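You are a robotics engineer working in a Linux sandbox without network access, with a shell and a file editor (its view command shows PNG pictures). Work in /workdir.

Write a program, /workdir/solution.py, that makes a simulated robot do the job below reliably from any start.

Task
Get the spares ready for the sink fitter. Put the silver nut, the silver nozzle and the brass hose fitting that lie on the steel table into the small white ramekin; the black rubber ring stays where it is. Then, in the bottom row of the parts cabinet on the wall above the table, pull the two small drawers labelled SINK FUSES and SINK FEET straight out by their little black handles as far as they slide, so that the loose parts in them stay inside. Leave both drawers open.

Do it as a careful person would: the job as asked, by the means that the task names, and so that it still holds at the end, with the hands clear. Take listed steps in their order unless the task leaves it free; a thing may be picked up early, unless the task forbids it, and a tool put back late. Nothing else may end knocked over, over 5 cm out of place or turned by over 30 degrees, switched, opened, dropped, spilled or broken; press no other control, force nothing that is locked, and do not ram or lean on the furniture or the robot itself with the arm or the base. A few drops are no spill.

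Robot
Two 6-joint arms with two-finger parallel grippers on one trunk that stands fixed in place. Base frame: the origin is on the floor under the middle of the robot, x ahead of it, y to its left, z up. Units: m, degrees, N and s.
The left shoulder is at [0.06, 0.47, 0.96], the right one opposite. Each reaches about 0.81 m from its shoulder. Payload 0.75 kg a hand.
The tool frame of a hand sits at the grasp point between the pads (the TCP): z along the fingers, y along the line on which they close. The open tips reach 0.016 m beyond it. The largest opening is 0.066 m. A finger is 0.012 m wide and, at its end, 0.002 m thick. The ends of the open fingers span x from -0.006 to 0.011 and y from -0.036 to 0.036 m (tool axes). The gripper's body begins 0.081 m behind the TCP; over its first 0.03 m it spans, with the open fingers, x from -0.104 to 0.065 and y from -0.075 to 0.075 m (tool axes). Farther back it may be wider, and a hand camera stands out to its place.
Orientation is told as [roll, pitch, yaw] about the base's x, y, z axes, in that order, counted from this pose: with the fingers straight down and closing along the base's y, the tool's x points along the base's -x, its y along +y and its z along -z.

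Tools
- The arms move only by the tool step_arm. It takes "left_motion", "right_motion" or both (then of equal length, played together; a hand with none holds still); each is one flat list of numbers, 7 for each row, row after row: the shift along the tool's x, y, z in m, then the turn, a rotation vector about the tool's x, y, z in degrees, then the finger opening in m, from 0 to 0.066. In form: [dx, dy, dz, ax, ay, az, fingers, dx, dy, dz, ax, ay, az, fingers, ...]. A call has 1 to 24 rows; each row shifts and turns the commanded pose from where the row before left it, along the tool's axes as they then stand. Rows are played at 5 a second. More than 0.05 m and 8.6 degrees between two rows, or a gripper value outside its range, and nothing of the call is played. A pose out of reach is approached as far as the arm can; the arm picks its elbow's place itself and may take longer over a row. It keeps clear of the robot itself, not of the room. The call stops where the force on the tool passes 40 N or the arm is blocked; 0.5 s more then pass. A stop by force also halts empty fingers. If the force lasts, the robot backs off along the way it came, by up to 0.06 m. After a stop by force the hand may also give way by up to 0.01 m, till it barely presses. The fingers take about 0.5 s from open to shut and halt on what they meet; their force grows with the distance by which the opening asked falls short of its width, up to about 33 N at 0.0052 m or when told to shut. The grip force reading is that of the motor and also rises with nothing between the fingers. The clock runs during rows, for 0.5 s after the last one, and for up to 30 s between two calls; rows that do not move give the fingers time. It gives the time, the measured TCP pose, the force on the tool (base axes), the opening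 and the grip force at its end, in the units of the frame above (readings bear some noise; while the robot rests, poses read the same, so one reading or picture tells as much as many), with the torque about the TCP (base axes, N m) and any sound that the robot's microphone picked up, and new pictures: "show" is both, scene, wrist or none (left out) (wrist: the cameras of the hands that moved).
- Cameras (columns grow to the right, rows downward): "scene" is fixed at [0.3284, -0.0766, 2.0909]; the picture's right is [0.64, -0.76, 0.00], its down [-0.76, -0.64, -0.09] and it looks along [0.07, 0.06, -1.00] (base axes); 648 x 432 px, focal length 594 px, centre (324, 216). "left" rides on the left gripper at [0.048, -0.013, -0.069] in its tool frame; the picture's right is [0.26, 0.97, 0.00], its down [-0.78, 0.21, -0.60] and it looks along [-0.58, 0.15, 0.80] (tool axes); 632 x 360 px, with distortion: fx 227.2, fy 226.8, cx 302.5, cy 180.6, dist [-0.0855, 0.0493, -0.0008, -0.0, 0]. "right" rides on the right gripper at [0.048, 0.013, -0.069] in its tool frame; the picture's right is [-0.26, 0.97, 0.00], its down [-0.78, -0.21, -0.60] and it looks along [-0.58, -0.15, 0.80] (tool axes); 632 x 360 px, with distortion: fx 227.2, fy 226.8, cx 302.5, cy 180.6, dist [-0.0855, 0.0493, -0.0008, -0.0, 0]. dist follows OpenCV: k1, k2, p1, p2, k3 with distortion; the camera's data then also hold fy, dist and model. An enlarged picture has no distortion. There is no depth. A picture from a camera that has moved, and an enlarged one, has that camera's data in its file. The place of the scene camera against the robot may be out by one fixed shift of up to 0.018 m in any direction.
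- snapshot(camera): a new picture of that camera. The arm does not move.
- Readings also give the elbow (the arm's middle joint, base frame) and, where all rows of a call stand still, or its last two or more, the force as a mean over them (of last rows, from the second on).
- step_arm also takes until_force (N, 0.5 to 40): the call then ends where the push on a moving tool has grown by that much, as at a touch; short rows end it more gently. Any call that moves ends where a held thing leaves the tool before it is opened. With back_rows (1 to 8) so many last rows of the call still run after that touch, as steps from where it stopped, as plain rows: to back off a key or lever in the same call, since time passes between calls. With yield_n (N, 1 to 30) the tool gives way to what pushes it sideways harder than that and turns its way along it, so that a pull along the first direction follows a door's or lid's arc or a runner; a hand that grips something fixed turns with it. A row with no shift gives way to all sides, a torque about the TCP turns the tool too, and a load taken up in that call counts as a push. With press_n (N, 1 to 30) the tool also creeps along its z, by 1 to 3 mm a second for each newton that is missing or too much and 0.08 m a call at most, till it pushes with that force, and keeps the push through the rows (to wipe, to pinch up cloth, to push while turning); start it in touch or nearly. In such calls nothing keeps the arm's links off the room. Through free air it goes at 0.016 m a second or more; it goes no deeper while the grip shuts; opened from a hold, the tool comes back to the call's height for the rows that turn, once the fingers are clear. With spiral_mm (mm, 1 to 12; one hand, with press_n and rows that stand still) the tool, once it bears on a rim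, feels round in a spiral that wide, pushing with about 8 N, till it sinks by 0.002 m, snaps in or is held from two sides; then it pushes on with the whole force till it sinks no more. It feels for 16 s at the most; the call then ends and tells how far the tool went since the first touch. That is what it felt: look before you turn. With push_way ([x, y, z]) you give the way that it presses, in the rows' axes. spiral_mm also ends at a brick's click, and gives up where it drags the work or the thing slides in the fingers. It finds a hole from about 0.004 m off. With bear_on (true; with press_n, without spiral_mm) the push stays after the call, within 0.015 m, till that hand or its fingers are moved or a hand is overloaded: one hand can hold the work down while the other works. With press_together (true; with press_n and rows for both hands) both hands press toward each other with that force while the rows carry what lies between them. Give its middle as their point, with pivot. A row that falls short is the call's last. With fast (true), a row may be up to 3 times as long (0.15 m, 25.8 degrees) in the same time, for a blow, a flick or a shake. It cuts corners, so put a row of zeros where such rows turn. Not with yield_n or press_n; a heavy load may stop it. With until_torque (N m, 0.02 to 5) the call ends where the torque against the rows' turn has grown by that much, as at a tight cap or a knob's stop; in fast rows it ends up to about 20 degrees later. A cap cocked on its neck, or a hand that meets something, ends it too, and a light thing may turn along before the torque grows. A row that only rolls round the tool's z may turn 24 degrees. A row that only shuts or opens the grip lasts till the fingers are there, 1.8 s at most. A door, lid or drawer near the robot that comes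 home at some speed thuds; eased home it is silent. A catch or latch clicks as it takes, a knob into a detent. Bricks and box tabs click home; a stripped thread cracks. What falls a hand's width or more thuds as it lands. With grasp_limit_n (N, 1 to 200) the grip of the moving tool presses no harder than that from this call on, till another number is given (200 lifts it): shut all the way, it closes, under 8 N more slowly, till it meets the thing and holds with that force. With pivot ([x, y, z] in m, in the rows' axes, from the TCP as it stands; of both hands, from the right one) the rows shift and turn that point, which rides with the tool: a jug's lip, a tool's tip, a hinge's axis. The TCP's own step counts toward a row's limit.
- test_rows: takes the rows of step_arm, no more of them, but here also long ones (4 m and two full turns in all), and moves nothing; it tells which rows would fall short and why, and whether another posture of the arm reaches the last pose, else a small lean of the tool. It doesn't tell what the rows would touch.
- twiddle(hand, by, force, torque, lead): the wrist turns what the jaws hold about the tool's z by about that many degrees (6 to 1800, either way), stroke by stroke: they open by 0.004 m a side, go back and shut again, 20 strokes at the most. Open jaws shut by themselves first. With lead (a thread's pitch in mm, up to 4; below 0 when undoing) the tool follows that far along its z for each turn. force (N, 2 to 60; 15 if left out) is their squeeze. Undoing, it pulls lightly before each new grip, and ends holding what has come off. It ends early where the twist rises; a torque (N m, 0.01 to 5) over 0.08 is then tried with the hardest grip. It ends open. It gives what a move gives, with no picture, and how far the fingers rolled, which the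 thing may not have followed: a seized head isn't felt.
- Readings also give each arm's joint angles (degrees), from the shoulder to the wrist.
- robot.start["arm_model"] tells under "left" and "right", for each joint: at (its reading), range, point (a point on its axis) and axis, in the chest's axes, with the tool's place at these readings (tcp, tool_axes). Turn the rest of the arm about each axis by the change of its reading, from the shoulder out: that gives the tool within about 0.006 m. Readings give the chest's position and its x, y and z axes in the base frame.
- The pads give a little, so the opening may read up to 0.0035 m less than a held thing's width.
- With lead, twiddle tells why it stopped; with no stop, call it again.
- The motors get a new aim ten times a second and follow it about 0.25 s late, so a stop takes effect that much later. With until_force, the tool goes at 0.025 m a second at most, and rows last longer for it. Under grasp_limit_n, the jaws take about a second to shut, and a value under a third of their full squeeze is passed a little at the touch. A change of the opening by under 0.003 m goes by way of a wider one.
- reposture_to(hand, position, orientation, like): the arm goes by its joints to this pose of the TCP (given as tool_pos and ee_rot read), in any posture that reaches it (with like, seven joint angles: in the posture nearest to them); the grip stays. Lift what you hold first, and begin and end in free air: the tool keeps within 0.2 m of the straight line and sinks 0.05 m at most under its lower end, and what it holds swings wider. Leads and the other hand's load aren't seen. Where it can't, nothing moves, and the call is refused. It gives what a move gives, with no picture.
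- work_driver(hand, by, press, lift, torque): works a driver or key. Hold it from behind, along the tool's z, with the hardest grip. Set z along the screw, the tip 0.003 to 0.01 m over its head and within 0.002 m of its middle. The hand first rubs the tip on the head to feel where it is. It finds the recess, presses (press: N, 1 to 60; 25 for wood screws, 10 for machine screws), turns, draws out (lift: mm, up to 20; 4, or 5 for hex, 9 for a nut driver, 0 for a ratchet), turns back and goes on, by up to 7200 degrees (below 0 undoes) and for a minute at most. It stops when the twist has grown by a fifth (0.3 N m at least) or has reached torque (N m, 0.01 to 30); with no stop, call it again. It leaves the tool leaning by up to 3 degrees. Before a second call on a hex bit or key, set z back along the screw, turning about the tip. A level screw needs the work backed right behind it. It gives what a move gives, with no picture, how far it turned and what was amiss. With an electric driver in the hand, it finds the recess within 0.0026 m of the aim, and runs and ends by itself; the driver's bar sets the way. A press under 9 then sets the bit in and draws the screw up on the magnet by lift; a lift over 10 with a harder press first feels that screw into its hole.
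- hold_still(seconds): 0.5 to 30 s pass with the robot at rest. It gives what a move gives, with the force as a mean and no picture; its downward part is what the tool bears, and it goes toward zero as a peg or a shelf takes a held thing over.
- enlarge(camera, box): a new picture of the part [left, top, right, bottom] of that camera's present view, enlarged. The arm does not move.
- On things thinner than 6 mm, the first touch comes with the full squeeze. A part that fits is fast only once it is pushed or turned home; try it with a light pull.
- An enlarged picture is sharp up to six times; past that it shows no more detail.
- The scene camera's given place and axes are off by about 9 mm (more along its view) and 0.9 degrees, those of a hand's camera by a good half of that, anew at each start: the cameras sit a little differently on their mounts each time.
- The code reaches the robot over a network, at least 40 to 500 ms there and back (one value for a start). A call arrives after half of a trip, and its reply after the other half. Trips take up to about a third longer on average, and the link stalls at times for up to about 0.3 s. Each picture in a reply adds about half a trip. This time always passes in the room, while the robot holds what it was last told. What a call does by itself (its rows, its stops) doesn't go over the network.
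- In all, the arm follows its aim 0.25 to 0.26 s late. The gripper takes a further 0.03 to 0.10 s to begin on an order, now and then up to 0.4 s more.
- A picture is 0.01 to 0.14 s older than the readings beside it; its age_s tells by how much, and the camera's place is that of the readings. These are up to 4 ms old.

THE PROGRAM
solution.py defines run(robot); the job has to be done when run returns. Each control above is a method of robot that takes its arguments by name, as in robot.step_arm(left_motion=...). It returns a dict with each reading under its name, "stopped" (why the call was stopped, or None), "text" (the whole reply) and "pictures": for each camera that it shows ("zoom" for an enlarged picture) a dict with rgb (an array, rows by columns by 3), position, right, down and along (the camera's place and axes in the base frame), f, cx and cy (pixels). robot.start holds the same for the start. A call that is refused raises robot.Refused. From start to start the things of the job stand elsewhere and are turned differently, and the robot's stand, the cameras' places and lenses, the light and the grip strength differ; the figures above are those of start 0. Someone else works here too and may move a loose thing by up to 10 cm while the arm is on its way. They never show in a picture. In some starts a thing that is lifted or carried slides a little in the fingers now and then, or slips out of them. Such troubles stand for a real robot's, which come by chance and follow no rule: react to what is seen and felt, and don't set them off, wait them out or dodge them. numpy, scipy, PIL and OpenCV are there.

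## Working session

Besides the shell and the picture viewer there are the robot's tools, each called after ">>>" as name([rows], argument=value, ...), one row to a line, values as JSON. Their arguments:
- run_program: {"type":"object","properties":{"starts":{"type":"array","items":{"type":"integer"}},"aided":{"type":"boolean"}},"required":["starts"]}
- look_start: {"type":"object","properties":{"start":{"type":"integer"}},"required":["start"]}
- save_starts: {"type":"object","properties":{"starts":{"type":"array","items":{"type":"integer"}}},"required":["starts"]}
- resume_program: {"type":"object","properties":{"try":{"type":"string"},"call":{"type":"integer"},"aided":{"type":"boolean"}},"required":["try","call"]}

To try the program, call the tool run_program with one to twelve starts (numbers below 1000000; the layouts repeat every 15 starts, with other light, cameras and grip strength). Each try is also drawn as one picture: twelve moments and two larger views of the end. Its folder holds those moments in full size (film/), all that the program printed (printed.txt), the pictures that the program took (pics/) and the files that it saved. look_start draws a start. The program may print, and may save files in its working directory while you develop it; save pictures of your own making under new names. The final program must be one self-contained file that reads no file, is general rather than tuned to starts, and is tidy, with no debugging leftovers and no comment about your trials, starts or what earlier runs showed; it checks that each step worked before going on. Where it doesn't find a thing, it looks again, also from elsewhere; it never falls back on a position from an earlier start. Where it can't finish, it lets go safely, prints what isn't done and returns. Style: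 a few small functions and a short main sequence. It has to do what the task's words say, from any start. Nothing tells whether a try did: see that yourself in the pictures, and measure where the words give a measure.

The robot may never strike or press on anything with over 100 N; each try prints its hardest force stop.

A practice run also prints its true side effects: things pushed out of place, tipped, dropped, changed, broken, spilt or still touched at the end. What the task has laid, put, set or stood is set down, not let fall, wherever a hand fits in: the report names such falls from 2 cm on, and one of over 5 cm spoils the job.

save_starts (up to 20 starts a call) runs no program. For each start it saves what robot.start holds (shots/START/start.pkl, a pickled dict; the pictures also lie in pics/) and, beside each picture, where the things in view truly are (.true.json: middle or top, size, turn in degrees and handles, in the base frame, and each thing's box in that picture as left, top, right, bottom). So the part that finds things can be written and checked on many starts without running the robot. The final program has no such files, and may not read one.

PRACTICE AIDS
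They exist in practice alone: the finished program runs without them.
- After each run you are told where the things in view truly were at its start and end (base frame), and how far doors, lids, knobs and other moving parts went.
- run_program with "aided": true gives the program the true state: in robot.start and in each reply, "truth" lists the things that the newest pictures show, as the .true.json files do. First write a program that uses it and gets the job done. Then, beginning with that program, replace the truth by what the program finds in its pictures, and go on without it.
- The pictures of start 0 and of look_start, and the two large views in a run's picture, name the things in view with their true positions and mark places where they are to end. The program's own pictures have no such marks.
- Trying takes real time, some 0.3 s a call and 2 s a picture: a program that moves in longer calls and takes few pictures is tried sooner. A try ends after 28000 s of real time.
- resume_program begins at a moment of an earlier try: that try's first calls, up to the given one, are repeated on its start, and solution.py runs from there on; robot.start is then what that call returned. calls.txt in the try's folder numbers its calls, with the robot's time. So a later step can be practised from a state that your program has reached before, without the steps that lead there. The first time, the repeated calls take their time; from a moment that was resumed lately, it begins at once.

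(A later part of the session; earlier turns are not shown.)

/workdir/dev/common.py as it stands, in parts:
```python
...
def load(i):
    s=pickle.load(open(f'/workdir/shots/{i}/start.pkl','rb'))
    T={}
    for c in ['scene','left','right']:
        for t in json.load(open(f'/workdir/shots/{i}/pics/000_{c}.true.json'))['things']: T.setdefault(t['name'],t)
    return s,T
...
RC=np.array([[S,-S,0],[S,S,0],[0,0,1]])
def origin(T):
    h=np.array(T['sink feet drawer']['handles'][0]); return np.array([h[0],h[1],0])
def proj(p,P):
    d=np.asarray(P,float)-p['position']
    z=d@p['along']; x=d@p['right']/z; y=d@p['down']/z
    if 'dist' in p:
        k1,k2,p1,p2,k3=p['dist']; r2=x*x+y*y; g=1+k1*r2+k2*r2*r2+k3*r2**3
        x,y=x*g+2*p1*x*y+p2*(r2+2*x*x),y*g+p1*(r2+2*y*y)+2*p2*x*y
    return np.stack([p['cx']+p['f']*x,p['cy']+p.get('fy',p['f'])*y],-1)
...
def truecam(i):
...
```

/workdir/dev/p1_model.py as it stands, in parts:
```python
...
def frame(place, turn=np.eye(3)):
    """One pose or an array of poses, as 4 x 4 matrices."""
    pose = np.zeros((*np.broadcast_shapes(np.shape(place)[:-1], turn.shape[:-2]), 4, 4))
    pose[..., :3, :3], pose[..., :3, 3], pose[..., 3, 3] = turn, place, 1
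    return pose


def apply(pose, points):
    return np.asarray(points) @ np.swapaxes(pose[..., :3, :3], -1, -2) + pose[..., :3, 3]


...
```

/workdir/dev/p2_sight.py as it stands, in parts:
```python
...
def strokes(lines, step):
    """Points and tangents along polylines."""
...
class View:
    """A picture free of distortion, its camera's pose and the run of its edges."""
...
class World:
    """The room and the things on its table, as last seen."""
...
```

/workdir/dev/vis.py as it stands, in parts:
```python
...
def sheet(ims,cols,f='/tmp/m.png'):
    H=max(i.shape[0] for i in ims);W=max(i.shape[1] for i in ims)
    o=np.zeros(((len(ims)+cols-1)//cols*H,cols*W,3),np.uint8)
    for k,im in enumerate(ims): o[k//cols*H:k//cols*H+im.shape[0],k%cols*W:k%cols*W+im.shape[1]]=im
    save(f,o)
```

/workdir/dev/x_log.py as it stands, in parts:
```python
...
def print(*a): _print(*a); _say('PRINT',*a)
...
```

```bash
    """The steepest pitch at which an arm reaches into the ramekin with ease."""
    place = arm.world.middle("ramekin") if "ramekin" in arm.world.things else arm.world.room[:3, 3] + TABLE_Z * UP
    turns = hand_turns(arm, place)
    value = ease(arm, frame(place, turns), 0.02, skip=SHAPES) - 0.5 * turns[:, 2, 2]
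    return np.arcsin(-turns[value.argmax(), 2, 2])


def plan_grip(arm, name, pose):
    """The worth of an arm's best grip on a part that lies so, and the tool's pose for it."""
    place = apply(pose, SHAPES[name].middle)
    turns = hand_turns(arm, place)
    corner = [*place[:2], TABLE_Z + (GRIP_HEIGHT[name] if upright(pose) else 0.003)]
    grips = frame(corner + 0.002 * np.cross(turns[:, :, 1], UP), turns) @ frame(-FINGER_CORNER)
    ways = [grips, grips @ frame(-0.03 * UP), grips @ FIRST_LOOK, frame(0.04 * UP) @ grips]
    value = np.min([ease(arm, way, JAWS, [name]) for way in ways], 0)
    value -= abs(np.arcsin(-turns[:, 2, 2]) - np.clip(ramekin_pitch(arm), 0.75, 1.2))
    if not upright(pose):
        along = abs(turns[:, :, 1] @ pose[:3, 2])
        value -= 4 * np.minimum(along, np.arccos(along) + 0.3)
    return value.max(), grips[value.argmax()]


def pick_up(arm, name):
    world, shape = arm.world, SHAPES[name]
    arm.fingers(JAWS)
    arm.travel(plan_grip(arm, name, world.things[name])[1] @ FIRST_LOOK)
    arm.calibrate()
    if not find_again(arm, name):
        raise Trouble(f"the {name} is no longer where it was")
    worth, grip = plan_grip(arm, name, world.things[name])
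    if worth == -np.inf:
        raise Trouble(f"the {arm.side} arm has no grip on the {name}")
    arm.travel(grip @ frame(-0.06 * UP))
    for back, within in ((0.06, 0.008), (0.025, 0.004)):
        close_in(arm, name, grip @ frame(-back * UP), within)
    any(close_in(arm, name, grip, 0.0015) for _ in range(4))
    held = np.linalg.inv(arm.pose) @ world.things[name]
    arm.fingers(0)
    if arm.width < 0.007:
        raise Trouble(f"the fingers missed the {name}")
    arm.load = name, frame([0, -apply(held, shape.middle)[1], 0]) @ held
    del world.things[name]
    world.stowed.pop(name, None)
    arm.glide(frame(0.04 * UP) @ arm.pose)


def check_load(arm):
    """See whether the part has slid in the fingers."""
    name, held = arm.load
    fit = sight(arm, name, [arm.pose @ held], 0.008, 15)
    if fit:
        arm.load = name, np.linalg.inv(arm.pose) @ fit.pose


def holding_over(load, places, turns, level):
    """Tool poses that hold a load's middle over these places, with its lowest point on a level."""
    name, held = load
    places = places - turns @ apply(held, SHAPES[name].middle)
    places[..., 2] = level - (turns[..., 2, :] @ apply(held, SHAPES[name].hull).T).min(-1)
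    return frame(places, turns)


def plan_release(arm, load, width):
    """The worth and the pose of the hold that brings a load lowest in the ramekin, leaving room for the rest."""
    (name, held), middle = load, arm.world.middle("ramekin")
    slots = np.mgrid[-0.024:0.025:0.004, -0.024:0.025:0.004, 0:1].reshape(3, -1).T
    slots = slots[length(slots) < 0.034 - SHAPES[name].radius, None]
    poses = holding_over(load, middle + slots, hand_turns(arm, middle), FLOOR_Z + 0.001).reshape(-1, 4, 4)
    balls = hand_balls(width + 0.006, load)
    points, margins = balls[:, :3] @ poses[:, :3, :3].transpose(0, 2, 1) + poses[:, None, :3, 3], balls[:, 3] + 0.002
    falls = np.zeros(len(poses))
    for place, inner, outer, top in arm.world.tubes():
        out = length(points[..., :2] - place[:2])
        over = (out > inner - margins) & (out < outer + margins)
        falls = np.maximum(falls, (over * (top + margins - points[..., 2])).max(1))
    poses = frame(falls[:, None] * UP) @ poses
    tilts = np.arccos(np.clip(poses[:, 2, :3] @ held[:3, 2], -1, 1))
    value = np.minimum(ease(arm, poses, width, SHAPES), ease(arm, frame(0.05 * UP) @ poses, width, SHAPES))
    value += 15 * (apply(poses, held[:3, 3]) - middle)[:, 0] - 90 * falls - np.minimum(tilts, 0.8) ** 2
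    return value.max(), poses[value.argmax()]


def release_pose(arm):
    worth, pose = plan_release(arm, arm.load, arm.width)
    if worth == -np.inf:
        raise Trouble(f"the {arm.side} arm can't reach into the ramekin")
    return pose


def over_rim(arm, pose, gap):
    """A release pose, raised till the load hangs so far over the rim, and drawn in from the ramekin's wall."""
    place = 0.3 * arm.world.middle("ramekin") + 0.7 * apply(pose @ arm.load[1], SHAPES[arm.load[0]].middle)
    return holding_over(arm.load, place, pose[:3, :3], RIM + gap)


def face_ramekin(arm):
    """Carry the load to where the hand camera has all of the ramekin in view."""
    world = arm.world
    for _ in range(3):
        pose = over_rim(arm, release_pose(arm), 0.025)
        hull = apply(world.things["ramekin"], SHAPES["ramekin"].hull)
        for _ in range(10):
            pose = frame(0.01 * np.cross(UP, pose[:3, 1])) @ pose
            if arm.lens.shows(apply(arm.mount.pose @ np.linalg.inv(pose), hull)).all():
                break
        arm.travel(pose)
        if find_again(arm, "ramekin"):
            return
        if not world.survey(["ramekin"]):
            break
    raise Trouble("the ramekin is no longer where it was")


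def let_go(arm, rise):
    """Open the fingers a little and lift them clear. Gives the pose that the part had."""
    (name, held), arm.load = arm.load, None
    pose = arm.pose @ held
    arm.fingers(arm.width + 0.009)
    arm.glide(frame(rise * UP) @ arm.pose, 0.008)
    return pose


def put_in_ramekin(arm):
    world, (name, _) = arm.world, arm.load
    face_ramekin(arm)
    for _ in range(2):
        check_load(arm)
        goal = release_pose(arm)
        close_in(arm, "ramekin", over_rim(arm, goal, 0.012), 0.005)
    arm.lower(goal)
    check_bearing(arm, "ramekin")
    place = apply(arm.pose @ arm.load[1], SHAPES[name].middle)
    if world.off_centre(place) > 0.03 or place[2] > RIM + 0.005:
        raise Trouble(f"the {name} doesn't go into the ramekin")
    turn = let_go(arm, 0.06)[:3, :3]
    world.stowed[name] = frame(-world.middle("ramekin")) @ SHAPES[name].resting(place, turn, FLOOR_Z)


def set_down(arm):
    """Set the load on the table, straight below."""
    name, held = arm.load
    shape = SHAPES[name]
    arm.lower(holding_over(arm.load, apply(arm.pose @ held, shape.middle), arm.pose[:3, :3], TABLE_Z - 0.003))
    pose = let_go(arm, 0.05)
    arm.world.things[name] = shape.resting(apply(pose, shape.middle), pose[:3, :3])


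def put_on_table(arm, origin, taker):
    """Set the load down on a free place near its origin, where the taker has a good grip on it."""
    world, (name, _) = arm.world, arm.load
    arm.glide(frame(0.04 * UP) @ arm.pose)
    check_load(arm)
    held = arm.load[1]
    turns = hand_turns(arm, origin)
    tilts = np.arccos(np.clip(turns[:, 2] @ held[:3, 2], -1, 1))
    best = -np.inf, None
    for place in world.places(0.03, 0.05):
        if world.gaps(place[None] + 0.04 * UP)[0] > 0.035:
            poses = holding_over(arm.load, place, turns, TABLE_Z)
            value = np.minimum(ease(arm, poses, JAWS), ease(arm, frame(0.04 * UP) @ poses, JAWS)) - 4 * tilts
            if value.max() > -np.inf:
                pose = poses[value.argmax()]
                worth = value.max() - 3 * length(place - origin) + plan_grip(taker, name, pose @ held)[0]
                best = max(best, (worth, pose), key=lambda plan: plan[0])
    if best[1] is None:
        raise Trouble(f"no place for the {name}")
    arm.travel(frame(0.04 * UP) @ best[1])
    set_down(arm)


def scout(arms, name):
    """Look for a thing with the hand cameras, first where the scene camera can't see. True if it turns up."""
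    world, shape = arms[0].world, SHAPES[name]
    for place in sorted(world.places(0.1, 0.05), key=lambda place: not world.hidden(place, world.eye)):
        plans = [(*plan_grip(arm, PARTS[-1], shape.resting(place)), arm) for arm in arms]
        worth, grip, arm = max(plans, key=lambda plan: plan[0])
        if worth > -np.inf:
            for other in arms:
                if other is not arm:
                    other.rest()
            arm.travel(grip @ FIRST_LOOK)
            arm.calibrate()
            world.things[name] = shape.resting(place)
            if find_again(arm, name, 0.06):
                return True
    return False


def fetch(arms, name):
    """Take a part to the ramekin or, if no arm reaches both, to where the other arm can fetch it."""
    world = arms[0].world
    for thing in ("ramekin", name):
        if thing not in world.things and not scout(arms, thing):
            raise Trouble(f"the {thing} is nowhere to be seen")
    plans, origin = [], world.middle(name)
    for arm, other in (arms, arms[::-1]):
        worth, grip = plan_grip(arm, name, world.things[name])
        release = plan_release(arm, (name, np.linalg.inv(grip) @ world.things[name]), 0.014)[0]
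        plans.append((worth + max(release, 0), release > 0, arm, other))
    worth, direct, arm, other = max(plans, key=lambda plan: plan[0])
    if worth == -np.inf:
        raise Trouble(f"the {name} is out of reach")
    other.rest()
    pick_up(arm, name)
    try:
        if direct:
            put_in_ramekin(arm)
    finally:
        if arm.load:
            put_on_table(arm, origin, arm if direct else other)


def stand_clear(arms):
    """Let go of whatever is held, and bring both arms to rest."""
    for arm in arms:
        if arm.load:
            set_down(arm)
        if arm.pose[2, 3] < RIM + 0.02:
            arm.fingers(max(arm.grip, JAWS))
            arm.glide(frame(0.05 * UP) @ arm.pose)
        arm.rest()


def stow_parts(arms):
    """Fetch parts till the scene camera shows all of them in the ramekin."""
    world, tries = arms[0].world, dict.fromkeys(PARTS, 5)
    while True:
        stand_clear(arms)
        world.survey()
        name = next((name for name in PARTS if tries[name] and (name in world.things or name not in world.stowed)), None)
        if not name:
            return
        tries[name] -= 1
        attempt(fetch, arms, name)


# ---------------------------------------------------------------- the drawers

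def handle_grip(world, column, back=0.0, out=0.0):
    """The tool's pose for a handle, from below and from the right; or that pose drawn back and out from the wall."""
    place = handle_place(column, 0, world.pulled.get(column, 0) + out)
    return world.room @ frame(place, rot("XZX", [-25, 35, 90])) @ frame([-0.003, 0, -0.006 - back])


def sight_cabinet(arm, column, reach, tilt):
    """Learn where the hand truly is from the shut drawers that its camera has in view."""
    world = arm.world
    handle = apply(world.room, handle_place(column))
    view = arm.look(handle, 0.3)
    places = [handle_place(near, row) for near in range(6)[column:column + 3] for row in range(4) if row or near not in world.pulled]
    shape = drawer_fronts([place for place, point in zip(places, apply(world.room, places))
                           if view.shows(point) and not world.hidden(point, view.eye)] or places, 0.004)
    fit = view.fit(shape, world.room, view.leeway(handle, reach, reach, tilt, tilt), 0.0006, 0.004, int(2.5e6 * reach))
    fit = view.fit(shape, fit.pose, view.leeway(handle, 0.004, 0.006, 2, 2), 0.0006, 0.001)
    if fit.score < 0.3:
        raise Trouble("the drawer fronts were not made out")
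    arm.correct(world.room @ np.linalg.inv(fit.pose))


def read_label(arm, column, back):
    """The wanted label that a drawer bears, if any, read from so far back."""
    world = arm.world
    arm.travel(handle_grip(world, column, back, 0.05))
    sight_cabinet(arm, column, 0.04, 9)
    view = arm.look(apply(world.room, handle_place(column, 0.35, FRONT)), 0.06)
    misfit, label = min((label_misfit(view, world.room, handle_place(column), label), label) for label in LABELS)
    return label if misfit < 0.33 else None


def find_drawers(arm):
    """Go along the bottom row, as far as the arm reaches, till the wanted labels are found. Gives their columns."""
    columns = {}
    arm.fingers(OPEN)
    for back, column in itertools.product((0.06, 0.1, 0.03), range(6)):
        if len(columns) < len(LABELS) and column not in columns.values():
            if reachable(arm.joints(handle_grip(arm.world, column, back, 0.05))):
                columns[attempt(read_label, arm, column, back)] = column
                columns.pop(None, None)
    return columns


def grip_handle(arm, column):
    world = arm.world
    arm.travel(handle_grip(world, column, 0.06, 0.05))
    sight_cabinet(arm, column, 0.025, 5)
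    for back, out, within in ((0.03, 0.01, 0.004), (0, 0, 0.003)):
        arm.settle(handle_grip(world, column, back, out), within)
        sight_cabinet(arm, column, 0.012, 3)
    arm.settle(handle_grip(world, column), 0.002)
    arm.fingers(0)
    if arm.width < 0.003:
        raise Trouble("the fingers missed the handle")


def draw_out(arm, column):
    """Pull slowly along the runners, and then on in small steps till the drawer no longer follows."""
    world, start = arm.world, arm.pose
    out, before = world.room[:3, 1], world.pulled.get(column, 0)
    try:
        arm.glide(frame((TRAVEL - before - 0.005) * out) @ start, 0.006)
        for _ in range(6):
            last = arm.pose
            arm.play([frame(step * out) @ arm.aim for step in (0.002, 0.004, 0.006)])
            if (arm.pose - last)[:3, 3] @ out < 0.003 or arm.width < 0.003:
                break
        arm.play([frame(-0.005 * out) @ arm.aim])
    finally:
        world.pulled[column] = before + (arm.pose - start)[:3, 3] @ out


def measure_drawer(arm, column):
    """See how far a drawer is out."""
    world = arm.world
    sight_cabinet(arm, column, 0.015, 3)
    view = arm.look(apply(world.room, handle_place(column)), 0.3)
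    shape, slide = drawer_fronts([handle_place(column)], 0.001), np.c_[[[0.002], [0.01], [0.002]] * world.room[:3, :3].T, np.zeros((3, 3))]
    fit, = best_of(view.fit(shape, world.room @ frame([0, out, 0]), slide, 0.0006, 0.002) for out in np.arange(0, 0.15, 0.015))
    if fit.score > 0.35:
        world.pulled[column] = (np.linalg.inv(world.room) @ fit.pose)[1, 3]


def pull_drawer(arm, column):
    arm.fingers(0.032)
    try:
        grip_handle(arm, column)
        draw_out(arm, column)
    finally:
        arm.fingers(0.032)
        arm.glide(arm.pose @ frame(-0.05 * UP))
    measure_drawer(arm, column)


def open_drawers(arm):
    """Pull the drawers from left to right, since the hand comes from the right. Gives the labels of the open ones."""
    columns, opened = find_drawers(arm), []
    for label in sorted(columns, key=columns.get, reverse=True):
        for _ in range(4):
            attempt(pull_drawer, arm, columns[label])
            if arm.world.pulled.get(columns[label], 0) > TRAVEL - 0.005:
                opened.append(label)
                break
    return opened


# ---------------------------------------------------------------- the job

def attempt(step, *arguments):
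    """Gives what a step gives; if it runs into trouble, says so and gives None."""
    try:
        return step(*arguments)
    except Trouble as trouble:
        print(trouble)


def run(robot):
    world = attempt(World, robot)
    if not world:
        print("Not done: the parts are not in the ramekin and the drawers are shut.")
        return
    arms = [Arm(side, world) for side in ("right", "left")]
    attempt(stow_parts, arms)
    attempt(stand_clear, arms)
    opened = [] if arms[0].load else attempt(open_drawers, arms[0]) or []
    attempt(stand_clear, arms)
    undone = [f"the {name} is not in the ramekin" for name in PARTS if name not in world.stowed]
    undone += [f"{label} is not fully open" for label in LABELS if label not in opened]
    print("Not done: " + "; ".join(undone) + "." if undone else "All done.")
EOF
python3 - <<'EOF'
s=open('/workdir/dev/p3_arm.py').read()
s=s.replace('''    def read(self, reply):
''','''    def order(self, control, **arguments):
        """Call a control of the robot and take in its readings."""
        try:
            reply = getattr(self.robot, control)(**arguments)
        except self.robot.Refused as refusal:
            raise Trouble(f"{control} was refused: {refusal}")
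        self.read(reply)
        return reply

    def read(self, reply):
''')
s=s.replace('''    def play(self, poses, **options):''','''    def play(self, poses):''')
s=s.replace('''            rows = []
            for pose in steps[first:first + 24]:
                step, self.aim = np.linalg.inv(self.aim) @ pose, pose
                rows += [*step[:3, 3], *Rotation.from_matrix(step[:3, :3]).as_rotvec(degrees=True), self.grip]
            reply = self.robot.step_arm(**{self.side + "_motion": [float(v) for v in rows]}, **options)
            self.read(reply)
            stopped = reply["stopped"] or "short" in reply["text"]
            if stopped:
                self.aim, self.slack = self.reading, -self.sag
''','''            rows, aim = [], self.aim
            for pose in steps[first:first + 24]:
                step, aim = np.linalg.inv(aim) @ pose, pose
                rows += [*step[:3, 3], *Rotation.from_matrix(step[:3, :3]).as_rotvec(degrees=True), self.grip]
            reply = self.order("step_arm", **{self.side + "_motion": [float(v) for v in rows]})
            stopped = reply["stopped"] or "short" in reply["text"]
            self.aim, self.slack = (self.reading, -self.sag) if stopped else (aim, self.slack)
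''')
s=s.replace('''        self.read(self.robot.reposture_to(hand=self.side, position=goal[:3, 3].tolist(), orientation=turn.tolist(), like=like))''','''        self.order("reposture_to", hand=self.side, position=goal[:3, 3].tolist(), orientation=turn.tolist(), like=like)''')
open('/workdir/dev/p3_arm.py','w').write(s)

s=open('/workdir/dev/x_log.py').read()
a=s.index("def _survey("); b=s.index("_wrap(World,'find_room'")
s=s[:a]+'''def _survey(r,c,w,names=SHAPES):
    i=_keep('survey',_S['view'],[(SHAPES[n],f.pose) for n,f in r.items()],room=w.room,things=dict(w.things))
    def one(n,f):
        p=apply(f.pose,SHAPES[n].middle); t=_S['truth'].get(_NAMES.get(n))
        return f"{n[:4]} {f.score:.2f}"+(' IN' if n in w.stowed and n not in w.things else '')+(f" t{np.degrees(np.arccos(min(1,f.pose[2,2]))):.0f}" if f.pose[2,2]<.97 else '')+(f" e{np.round(_mm(p[:2]-t['centre'][:2]))}" if t else '')
    _say(f"survey#{i} cpu {_time.process_time()-c:.0f}s",'; '.join(one(n,f) for n,f in r.items()),*(['| MISSING',[n for n in names if n not in r]] if len(r)<len(names) else []))
_wrap(World,'survey',_survey,lambda *a:_time.process_time())
'''+s[b:]
s=s.replace("'scout','pull_drawer','read_labels'):","'set_down','scout','pull_drawer','find_drawers'):").replace("[x for x in a if not isinstance(x,Arm)]","[x for x in a if isinstance(x,(str,int))]")
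s=s.replace("-TABLE_Z-RAMEKIN_FLOOR","-FLOOR_Z").replace(",'error',_mm(arm.error[:3,3]),round(degrees_apart(arm.error,np.eye(4)),1))",")")
a=s.index("def _cab("); b=s.index("sight_cabinet=_cab")
s=s[:a]+'''_wrap(Arm,'lower',lambda r,c,arm,goal:_say(f"  lower miss {_mm((arm.pose-goal)[:3,3])}",_st(arm)))
_wrap(_G,'find_again',lambda r,c,arm,*a:_say(f"  found {r} shift {_mm(arm.world.shift[:3,3])} twist {degrees_apart(arm.twist,np.eye(4)):.1f}"))
def _letgo(arm,rise):
    n,held=arm.load; T=_S['truth']; w=arm.world
    if _NAMES[n] in T and 'ramekin' in w.things and 'ramekin' in T:
        t=T[_NAMES[n]]; P=arm.pose@held
        _say(f" LETGO {n} believed {_mm((apply(P,SHAPES[n].middle)-w.middle('ramekin'))[:2])} gap {1000*(apply(P,SHAPES[n].hull)[:,2].min()-FLOOR_Z):.0f} tilt {np.degrees(np.arccos(min(1,P[2,2]))):.0f} true {_mm(np.subtract(t['centre'],T['ramekin']['centre'])[:2])} gap {1000*(t['foot_top_z'][0]-FLOOR_Z):.0f} tilt {t.get('tilt')}")
_wrap(_G,'let_go',None,_letgo)
def _cab(arm,column,reach,tilt,old=sight_cabinet):
    before=arm.pose
    try: return old(arm,column,reach,tilt)
    finally:
        v=_S['view']; sh,f=_FITS[-1]
        i=_keep(f"cab{column} {f.score:.2f}",v,[(sh,f.pose)],room=arm.world.room,fit=f.pose,hand=before,column=column,pulled=dict(arm.world.pulled))
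        _say(f"  cabinet#{i} col {column} score {f.score:.2f} moved(room) {_mm((arm.pose-before)[:3,3]@arm.world.room[:3,:3])} deg {degrees_apart(arm.pose,before):.1f}")
'''+s[b:]
s=s.replace('''_wrap(_G,'label_misfit',lambda r,c,v,room,h,text:_say(f"  label {text} {r:.2f}"))''','''_wrap(_G,'label_misfit',lambda r,c,v,room,h,text:_say(f"  label#{_keep('label',v,room=room,handle=h) if text==LABELS[0] else ''} {text} {r:.2f}"))''')
s=s.replace("_FITS[2:]","_FITS")
s=s.replace('''"    return f"lead''','''    return f"lead''')
open('/workdir/dev/x_log.py','w').write(s)
s=open('/workdir/dev/t_flow.py').read()
s=s.replace("def survey(w,parts):","def survey(w,names=None):").replace("b=float(os.environ.get('K',1.1))*np.radians([0.17,1.85*length((s.pose[k][:3,3]-SHOULDER[k])[:2]),0.4,0.2,0.3,0.3])","b=float(os.environ.get('K',1.05))*np.radians([0.13,0.45+1.05*length((s.pose[k][:3,3]-SHOULDER[k])[:2]),0.3,0.1,0.17,0.05])")
s=s.replace("s.pose[k]=forward(k,np.clip(q,c-b,c+b))[1]","s.pose[k]=forward(k,np.clip(q,c-b,c+b))[1]\n                if s.pose[k][2,3]>1.15 and r[6]==0 and (s.pose[k][:3,3]-origin(T))@RC[:,1]>.128: s.pose[k][:3,3]-=RC[:,1]*((s.pose[k][:3,3]-origin(T))@RC[:,1]-.128)")
open('/workdir/dev/t_flow.py','w').write(s)
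s=open('/workdir/dev/t_plan.py').read()
s=s.replace("w.pulled={};","w.pulled={}; w.shift=np.eye(4);").replace(", 'hidden',[k for k in w.things if w.behind_cabinet(w.middle(k))]","").replace("TABLE_Z+RAMEKIN_FLOOR","FLOOR_Z").replace("-TABLE_Z-RAMEKIN_FLOOR","-FLOOR_Z")
open('/workdir/dev/t_plan.py','w').write(s)
EOF
export OMP_NUM_THREADS=1 OPENBLAS_NUM_THREADS=1; cd /workdir/dev; (time python3 t_flow.py 7) 2>&1 | tail -20; cut -c1-200 /tmp/trace.txt | grep -v 'sight#\|settle\|fingers' | head -90
```

```text
Not done: SINK FUSES is not fully open; SINK FEET is not fully open.

real	0m44.332s
user	0m41.332s
sys	0m2.940s
[  0    0.0] room [ 477. -155.    0.] 45.0
[  3    7.5]  travel right at [ 151.4 -218.8 1055.9] pitch 75 q [ 70. -16. 107.   0.  74.  -0.] miss [ 0.1  0.  -0.2] lead [-1.2 -0.5  5.4] F None w 0.066 bend 107
[  4   11.0]  travel left at [ 151.4  218.8 1055.9] pitch 75 q [-70. -16. 107.  -0.  74.   0.] miss [ 0.1 -0.1 -0.2] lead [-1.2  1.5  1.8] F None w 0.066 bend 107
[ 13   11.0] survey#0 cpu 0s  | MISSING ['ramekin', 'ring', 'nut', 'hose fitting', 'nozzle']
[ 13   11.0] == pick_up left ['nut']
[ 15   15.8]  travel left at [454.4 140.7 994.6] pitch 50 q [-40.  20.  90.   0.  30.  -0.] miss [-0.3  0.1  3. ] lead [ 2.7 -0.7 -6.6] F None w 0.046 bend 90
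[ 16   15.8]   calibrate#1 left 0.60 mount [ 0. -0. -0.]
[ 17   15.8]   found True shift [0. 0. 0.] twist 0.0
[ 18   17.5]  travel left at [500.7 102.1 953.9] pitch 50 q [-40.  33.  78.  -0.  29.  -0.] miss [-0.   0.  -1.9] lead [ 2.2 -0.1 -8.3] F None w 0.046 bend 78
[ 25   24.5] == put_in_ramekin left []
[ 25   24.5]   release plan fall 7 slot [17.3 -8.7] held [16.1 -0.  22.8] at [680.1 133.7 921.6] pitch 40 q [-28.  58.  45.  -0.  27.   0.]
[ 26   27.0]  travel left at [605.  174.3 976.4] pitch 40 q [-28.  37.  72.  -0.  21.   0.] miss [0.1 0.  0.1] lead [-0.5  1.8 10.6] F None w 0.014 bend 72
[ 27   27.0]   found True shift [0. 0. 0.] twist 0.0
[ 28   27.0]   release plan fall 7 slot [17.3 -8.7] held [16.1 -0.  22.8] at [680.1 133.7 921.6] pitch 40 q [-28.  58.  45.  -0.  27.   0.]
[ 31   31.1]   release plan fall 7 slot [17.3 -8.7] held [16.1 -0.  22.8] at [680.1 133.7 921.6] pitch 40 q [-28.  58.  45.  -0.  27.   0.]
[ 35   35.8]   lower miss [-0.  -0.1 -0.1] lead [-0.1 -0.1 -0.9] F None w 0.014 bend 45
[ 39   45.5]  travel left at [ 151.4  218.8 1055.9] pitch 75 q [-70. -16. 107.   0.  74.  -0.] miss [-0.6  0.5  2.4] lead [-1.4  2.7  1.5] F None w 0.023 bend 107
[ 48   45.5] survey#12 cpu 0s  | MISSING ['ramekin', 'ring', 'nut', 'hose fitting', 'nozzle']
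[ 48   45.5] == pick_up left ['nozzle']
[ 50   50.1]  travel left at [401.4  48.5 998.1] pitch 50 q [-51.  25.  82.   0.  33.  -0.] miss [-0.2 -0.  -1.2] lead [ 2.7 -0.9 -7.4] F None w 0.046 bend 82
[ 51   50.1]   calibrate#13 left 0.60 mount [ 0. -0. -0.]
[ 52   50.1]   found True shift [0. 0. 0.] twist 0.0
[ 53   51.8]  travel left at [439.4   1.6 957.4] pitch 50 q [-51.  38.  70.   0.  32.  -0.] miss [-0.   0.  -2.3] lead [ 2.3 -0.3 -9.2] F None w 0.046 bend 70
[ 60   58.8] == put_in_ramekin left []
[ 60   58.8]   release plan fall 11 slot [-12.   4.] held [18.4 -0.  25.5] at [655.  144.1 927.3] pitch 50 q [-29.  56.  43.   0.  40.  -0.]
[ 61   62.7]  travel left at [614.7 166.8 978.4] pitch 50 q [-29.  43.  57.   0.  40.  -0.] miss [ 0.1 -0.   0.3] lead [-1.   2.5 10.2] F None w 0.014 bend 57
[ 62   62.7]   found True shift [0. 0. 0.] twist 0.0
[ 63   62.7]   release plan fall 11 slot [-12.   4.] held [18.4 -0.  25.5] at [655.  144.1 927.3] pitch 50 q [-29.  56.  43.   0.  40.  -0.]
[ 66   66.0]   release plan fall 11 slot [-12.   4.] held [18.4 -0.  25.5] at [655.  144.1 927.3] pitch 50 q [-29.  56.  43.   0.  40.  -0.]
[ 70   70.5]   lower miss [0.4 0.7 0.5] lead [-0.3 -0.5 -0.3] F None w 0.014 bend 43
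[ 74   80.0]  travel left at [ 151.4  218.8 1055.9] pitch 75 q [-70. -16. 107.   0.  74.  -0.] miss [-0.1  0.6  2.2] lead [-1.9  2.5  1.5] F None w 0.023 bend 107
[ 83   80.0] survey#24 cpu 0s  | MISSING ['ramekin', 'ring', 'nut', 'hose fitting', 'nozzle']
[ 83   80.0] == pick_up right ['hose fitting']
[ 85   85.4]  travel right at [ 550.8 -114.9  991.7] pitch 40 q [36. 33. 75. -0. 21.  0.] miss [-0.4  0.   4.8] lead [ 2.6  0.3 -9.1] F None w 0.046 bend 75
[ 86   85.4]   calibrate#25 right 0.60 mount [0. 0. 0.]
[ 87   85.4]   found True shift [0. 0. 0.] twist 0.0
[ 88   87.3]  travel right at [604.6 -75.9 962. ] pitch 40 q [36. 48. 56. -0. 26.  0.] miss [-0.   0.1 -3.2] lead [  1.4  -0.9 -12.2] F None w 0.046 bend 56
[ 95   94.9] == put_on_table right []
[ 98   99.5]  travel right at [572.9  27.1 963.4] pitch 40 q [44. 59. 36.  3. 35. -4.] miss [ 0.2 -0.2 -1.3] lead [-1.8  0.9 13.7] F None w 0.014 bend 36
[ 98   99.5] == set_down right []
[101  104.2]   lower miss [-0. -0. -0.] lead [-0.1  0.  -0.8] F None w 0.014 bend 40
[104  113.1]  travel right at [ 151.4 -218.8 1055.9] pitch 75 q [ 70. -16. 107.   0.  74.  -0.] miss [-0.2 -0.7  2.4] lead [-1.3 -2.7  1.5] F None w 0.023 bend 107
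[113  113.1] survey#31 cpu 0s  | MISSING ['ramekin', 'ring', 'nut', 'hose fitting', 'nozzle']
[113  113.1] == pick_up left ['hose fitting']
[115  118.3]  travel left at [ 499.8   96.  1011.1] pitch 50 q [-40.  30.  71.   0.  39.  -0.] miss [-0.2 -0.  -0.5] lead [ 2.7 -0.8 -8.4] F None w 0.046 bend 71
[116  118.3]   calibrate#32 left 0.60 mount [ 0. -0. -0.]
[117  118.3]   found True shift [0. 0. 0.] twist 0.0
[118  120.0]  travel left at [545.8  57.  970.4] pitch 50 q [-40.  44.  56.   0.  39.   0.] miss [ 0.1 -0.1 -2.9] lead [  1.4   0.5 -11. ] F None w 0.046 bend 56
[125  127.0] == put_in_ramekin left []
[125  127.0]   release plan fall 10 slot [16.7 14.4] held [26.7 -0.  35.5] at [672.7 157.8 940.2] pitch 35 q [-30.  52.  56.  28.  20. -33.]
[126  130.9]  travel left at [574.3 184.8 992.2] pitch 35 q [-33.  30.  83.  44.  17. -51.] miss [-0.  -0.   1.1] lead [-0.9  1.8  9.5] F None w 0.014 bend 83
[127  130.9]   found True shift [0. 0. 0.] twist 0.0
[128  130.9]   release plan fall 10 slot [16.7 14.4] held [26.7 -0.  35.5] at [672.7 157.8 940.2] pitch 35 q [-30.  52.  56.  28.  20. -33.]
[131  135.2]   release plan fall 10 slot [16.7 14.4] held [26.7 -0.  35.5] at [672.7 157.8 940.2] pitch 35 q [-30.  52.  56.  28.  20. -33.]
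[135  139.7]   lower miss [-0.  0. -0.] lead [-0.   0.1 -0.8] F None w 0.014 bend 56
[139  149.2]  travel left at [ 151.4  218.8 1055.9] pitch 75 q [-70. -16. 107.   0.  74.  -0.] miss [-0.2  0.6  2.3] lead [-2.   2.5  1.5] F None w 0.023 bend 107
[148  149.2] survey#43 cpu 0s  | MISSING ['ramekin', 'ring', 'nut', 'hose fitting', 'nozzle']
[148  149.2] == find_drawers right []
[150  153.2]  travel right at [ 202.3  -79.  1145. ] pitch 32 q [ 70. -10. 102.   0.  30.   0.] miss [ 0.2  0.6 -2. ] lead [ 0.6  4.  -3.6] F None w 0.066 bend 102
[152  156.7]  travel right at [ 379.6 -114.6 1205.9] pitch -20 q [ 71.  23.  87.  67. -86.   8.] miss [-0.2 -3.9  4.1] lead [ 0.6  4.3 -6. ] F None w 0.066 bend 87
[153  156.7]   cabinet#44 col 0 score 0.60 moved(room) [0. 0. 0.] deg 0.0
[154  156.7]   label#45 SINK FUSES 0.60
[154  156.7]   label# SINK FEET 0.20
[155  158.8]  travel right at [ 453.8  -40.4 1205.9] pitch -20 q [ 65.  42.  58.  67. -78.   1.] miss [-0.2 -0.2  0.5] lead [ 3.   3.9 -8.6] F None w 0.066 bend 58
[156  158.8]   cabinet#46 col 1 score 0.60 moved(room) [0. 0. 0.] deg 0.0
[157  158.8]   label#47 SINK FUSES 0.20
[157  158.8]   label# SINK FEET 0.60
[157  158.8] == pull_drawer right [1]
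[159  161.4]  travel right at [ 453.8  -40.4 1205.9] pitch -20 q [ 65.  42.  58.  67. -78.   1.] miss [-0.  -0.   0.1] lead [ 3.   4.  -8.8] F None w 0.032 bend 58
[160  161.4]   cabinet#48 col 1 score 0.60 moved(room) [0. 0. 0.] deg 0.0
[162  163.9]   cabinet#49 col 1 score 0.60 moved(room) [0. 0. 0.] deg 0.0
[164  165.8]   cabinet#50 col 1 score 0.60 moved(room) [0. 0. 0.] deg 0.0
[172  179.9]   cabinet#51 col 1 score 0.60 moved(room) [0. 0. 0.] deg 0.0
[173  179.9]   drawer#52 col 1 felt 0.12518094030499527 seen 0.0000 score 0.60 [0.6 0.6 0.6 0.6 0.6 0.6 0.6 0.6 0.6 0.6]
[173  179.9] == pull_drawer right [1]
[175  182.9]  travel right at [ 453.8  -40.4 1205.9] pitch -20 q [ 65.  42.  58.  67. -78.   1.] miss [-0.1  0.1 -0.1] lead [-1.  -4.6  9. ] F None w 0.032 bend 58
[176  182.9]   cabinet#53 col 1 score 0.60 moved(room) [0. 0. 0.] deg 0.0
[178  185.4]   cabinet#54 col 1 score 0.60 moved(room) [0. 0. 0.] deg 0.0
[180  187.3]   cabinet#55 col 1 score 0.60 moved(room) [0. 0. 0.] deg 0.0
[188  201.4]   cabinet#56 col 1 score 0.60 moved(room) [0. 0. 0.] deg 0.0
[189  201.4]   drawer#57 col 1 felt 0.12518260112562435 seen 0.0000 score 0.60 [0.6 0.6 0.6 0.6 0.6 0.6 0.6 0.6 0.6 0.6]
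[189  201.4] == pull_drawer right [1]
[191  204.4]  travel right at [ 453.8  -40.4 1205.9] pitch -20 q [ 65.  42.  58.  67. -78.   1.] miss [-0.1  0.1 -0.1] lead [-1.  -4.6  9. ] F None w 0.032 bend 58
[192  204.4]   cabinet#58 col 1 score 0.60 moved(room) [0. 0. 0.] deg 0.0
[194  206.9]   cabinet#59 col 1 score 0.60 moved(room) [0. 0. 0.] deg 0.0
[196  208.8]   cabinet#60 col 1 score 0.60 moved(room) [0. 0. 0.] deg 0.0
[204  222.9]   cabinet#61 col 1 score 0.60 moved(room) [0. 0. 0.] deg 0.0
[205  222.9]   drawer#62 col 1 felt 0.12518259135130633 seen 0.0000 score 0.60 [0.6 0.6 0.6 0.6 0.6 0.6 0.6 0.6 0.6 0.6]
[205  222.9] == pull_drawer right [1]
[207  225.9]  travel right at [ 453.8  -40.4 1205.9] pitch -20 q [ 65.  42.  58.  67. -78.   1.] miss [-0.1  0.1 -0.1] lead [-1.  -4.6  9. ] F None w 0.032 bend 58
```

```bash
cd /workdir/dev; cat > /tmp/a.py <<'EOF'
import sys; sys.path.insert(0,'/workdir/dev')
from vis import *
from common import truecam,proj
ims=[]
for i in (0,6,11,13):
    p,r=truecam(i); im=cv2.resize(p['rgb'],None,fx=1.2,fy=1.2)
    (x0,y0,_),(x1,y1,z)=PLATE
    P=strokes([[[x0,y0,z],[x1,y0,z],[x1,y1,z],[x0,y1,z],[x0,y0,z]]],0.01)[0]
    for u in proj(p,P)*1.2: cv2.circle(im,(int(u[0]),int(u[1])),1,(255,0,0),-1)
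    ims.append(im)
sheet(ims,2)
EOF
python3 /tmp/a.py
```

```text
(no output)
```

View /tmp/m.png

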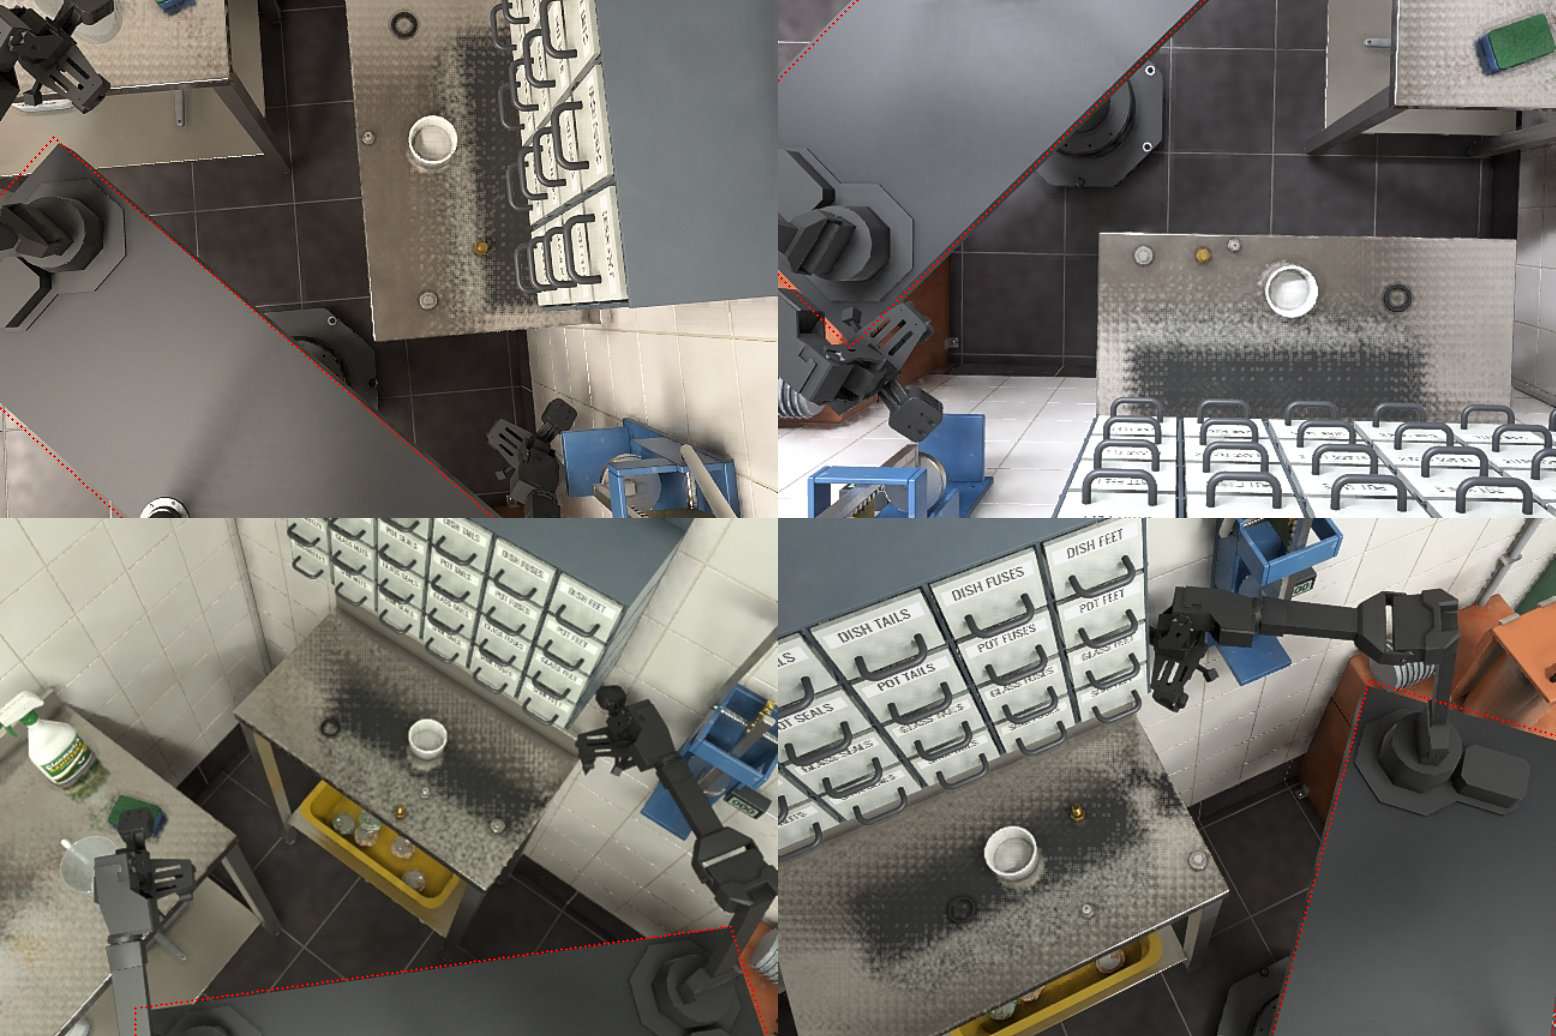

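```bash
cd /workdir/dev; cat > t_plate.py <<'EOF'
import sys,os; sys.path.insert(0,'/workdir/dev')
from vis import *
class R: pass
if not os.path.exists('/tmp/rooms.pkl'):
    D={}
    for i in range(20):
        s,T=load(i); r=R(); r.start=s; w=World(r); D[i]=(w.correction,w.room)
    pickle.dump(D,open('/tmp/rooms.pkl','wb'))
D=pickle.load(open('/tmp/rooms.pkl','rb'))
x0,x1,y1,z=map(float,sys.argv[1:5]); E=[]
plate=lambda eye: strokes([[[x0,-y1,z],[x1,-y1,z],[x1,y1,z],[x0,y1,z]]],0.004)
for i in range(20):
    s,T=load(i); C,room=D[i]; v=View(s['pictures']['scene'],C)
    f=v.fit(plate,np.eye(4),np.diag([.05,.05,0,0,0,.03]),0.002,0.004,10000)
    new=np.linalg.inv(f.pose)@room; mid=[0.15,0.05,0]; true=apply(frame(origin(T),RC),mid)
    e0,e1=apply(room,mid)-true,apply(new,mid)-true; E.append(e1)
    print(i,f"{f.score:.2f}",np.round(e0[:2]*1000),np.round(e1[:2]*1000),'yaw',round(np.degrees(np.arctan2(room[1,0],room[0,0]))-45,1),round(np.degrees(np.arctan2(new[1,0],new[0,0]))-45,1),'eye',np.round(v.eye,2))
print(np.mean(E,0)*1000,np.std(E,0)*1000)
EOF
export OMP_NUM_THREADS=1 OPENBLAS_NUM_THREADS=1; time python3 t_plate.py -0.24 0.18 0.61 0.835
```

```text
0 0.80 [ 3. -7.] [2. 8.] yaw 0.0 0.1 eye [ 0.33 -0.08  2.13]
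1 0.87 [  5. -10.] [4. 7.] yaw -0.2 -0.1 eye [ 0.08 -0.06  2.07]
2 0.67 [-5. -2.] [ 2. -8.] yaw -0.9 0.0 eye [0.09 0.24 1.99]
3 0.70 [-10.  -1.] [ 5. 29.] yaw -0.7 -0.0 eye [0.38 0.2  2.11]
4 0.72 [-2. -4.] [ 3. -9.] yaw -0.8 -0.4 eye [ 0.24 -0.01  2.03]
5 0.66 [1. 5.] [ 3. 58.] yaw -0.2 0.2 eye [0.56 0.14 2.  ]
6 0.68 [  0. -15.] [ 2. -9.] yaw -1.0 0.1 eye [ 0.43 -0.06  2.08]
7 0.73 [ 1. 12.] [ 0. -9.] yaw 0.4 -0.2 eye [0.25 0.42 2.05]
8 0.87 [0. 6.] [2. 6.] yaw 1.0 0.0 eye [-0.01  0.14  2.03]
9 0.34 [-6. -4.] [2. 7.] yaw -0.3 -0.2 eye [ 0.02 -0.01  2.04]
10 0.58 [ 8. -3.] [  3. -30.] yaw -0.3 -0.0 eye [ 0.01 -0.08  2.04]
11 0.83 [ 1. -9.] [ 3. -7.] yaw 0.1 -0.0 eye [-0.06  0.15  2.3 ]
12 0.67 [-20.   1.] [ 4. -0.] yaw -0.1 -0.1 eye [ 0.05 -0.08  2.04]
13 0.64 [-7. -9.] [  3. -14.] yaw -0.4 -0.8 eye [0.32 0.2  2.04]
14 0.73 [-3. -1.] [ 2. -6.] yaw -0.5 0.2 eye [0.15 0.37 2.02]
15 0.73 [10. -9.] [3. 7.] yaw -0.5 0.2 eye [ 0.29 -0.16  2.08]
16 0.73 [-2.  1.] [  3. -51.] yaw 0.7 0.1 eye [0.44 0.2  2.07]
17 0.75 [-10.  -2.] [3. 6.] yaw 0.3 -0.1 eye [-0.02 -0.05  2.02]
18 0.78 [-10.  27.] [  2. -10.] yaw 0.9 -0.2 eye [0.19 0.06 2.1 ]
19 0.64 [-2.  4.] [ 3. -8.] yaw 0.2 -0.1 eye [0.59 0.06 2.04]
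[ 2.79142184 -1.57308228  0.        ] [ 0.94169251 20.78004041  0.        ]
real	1m37.636s
user	2m18.263s
sys	0m9.717s
```

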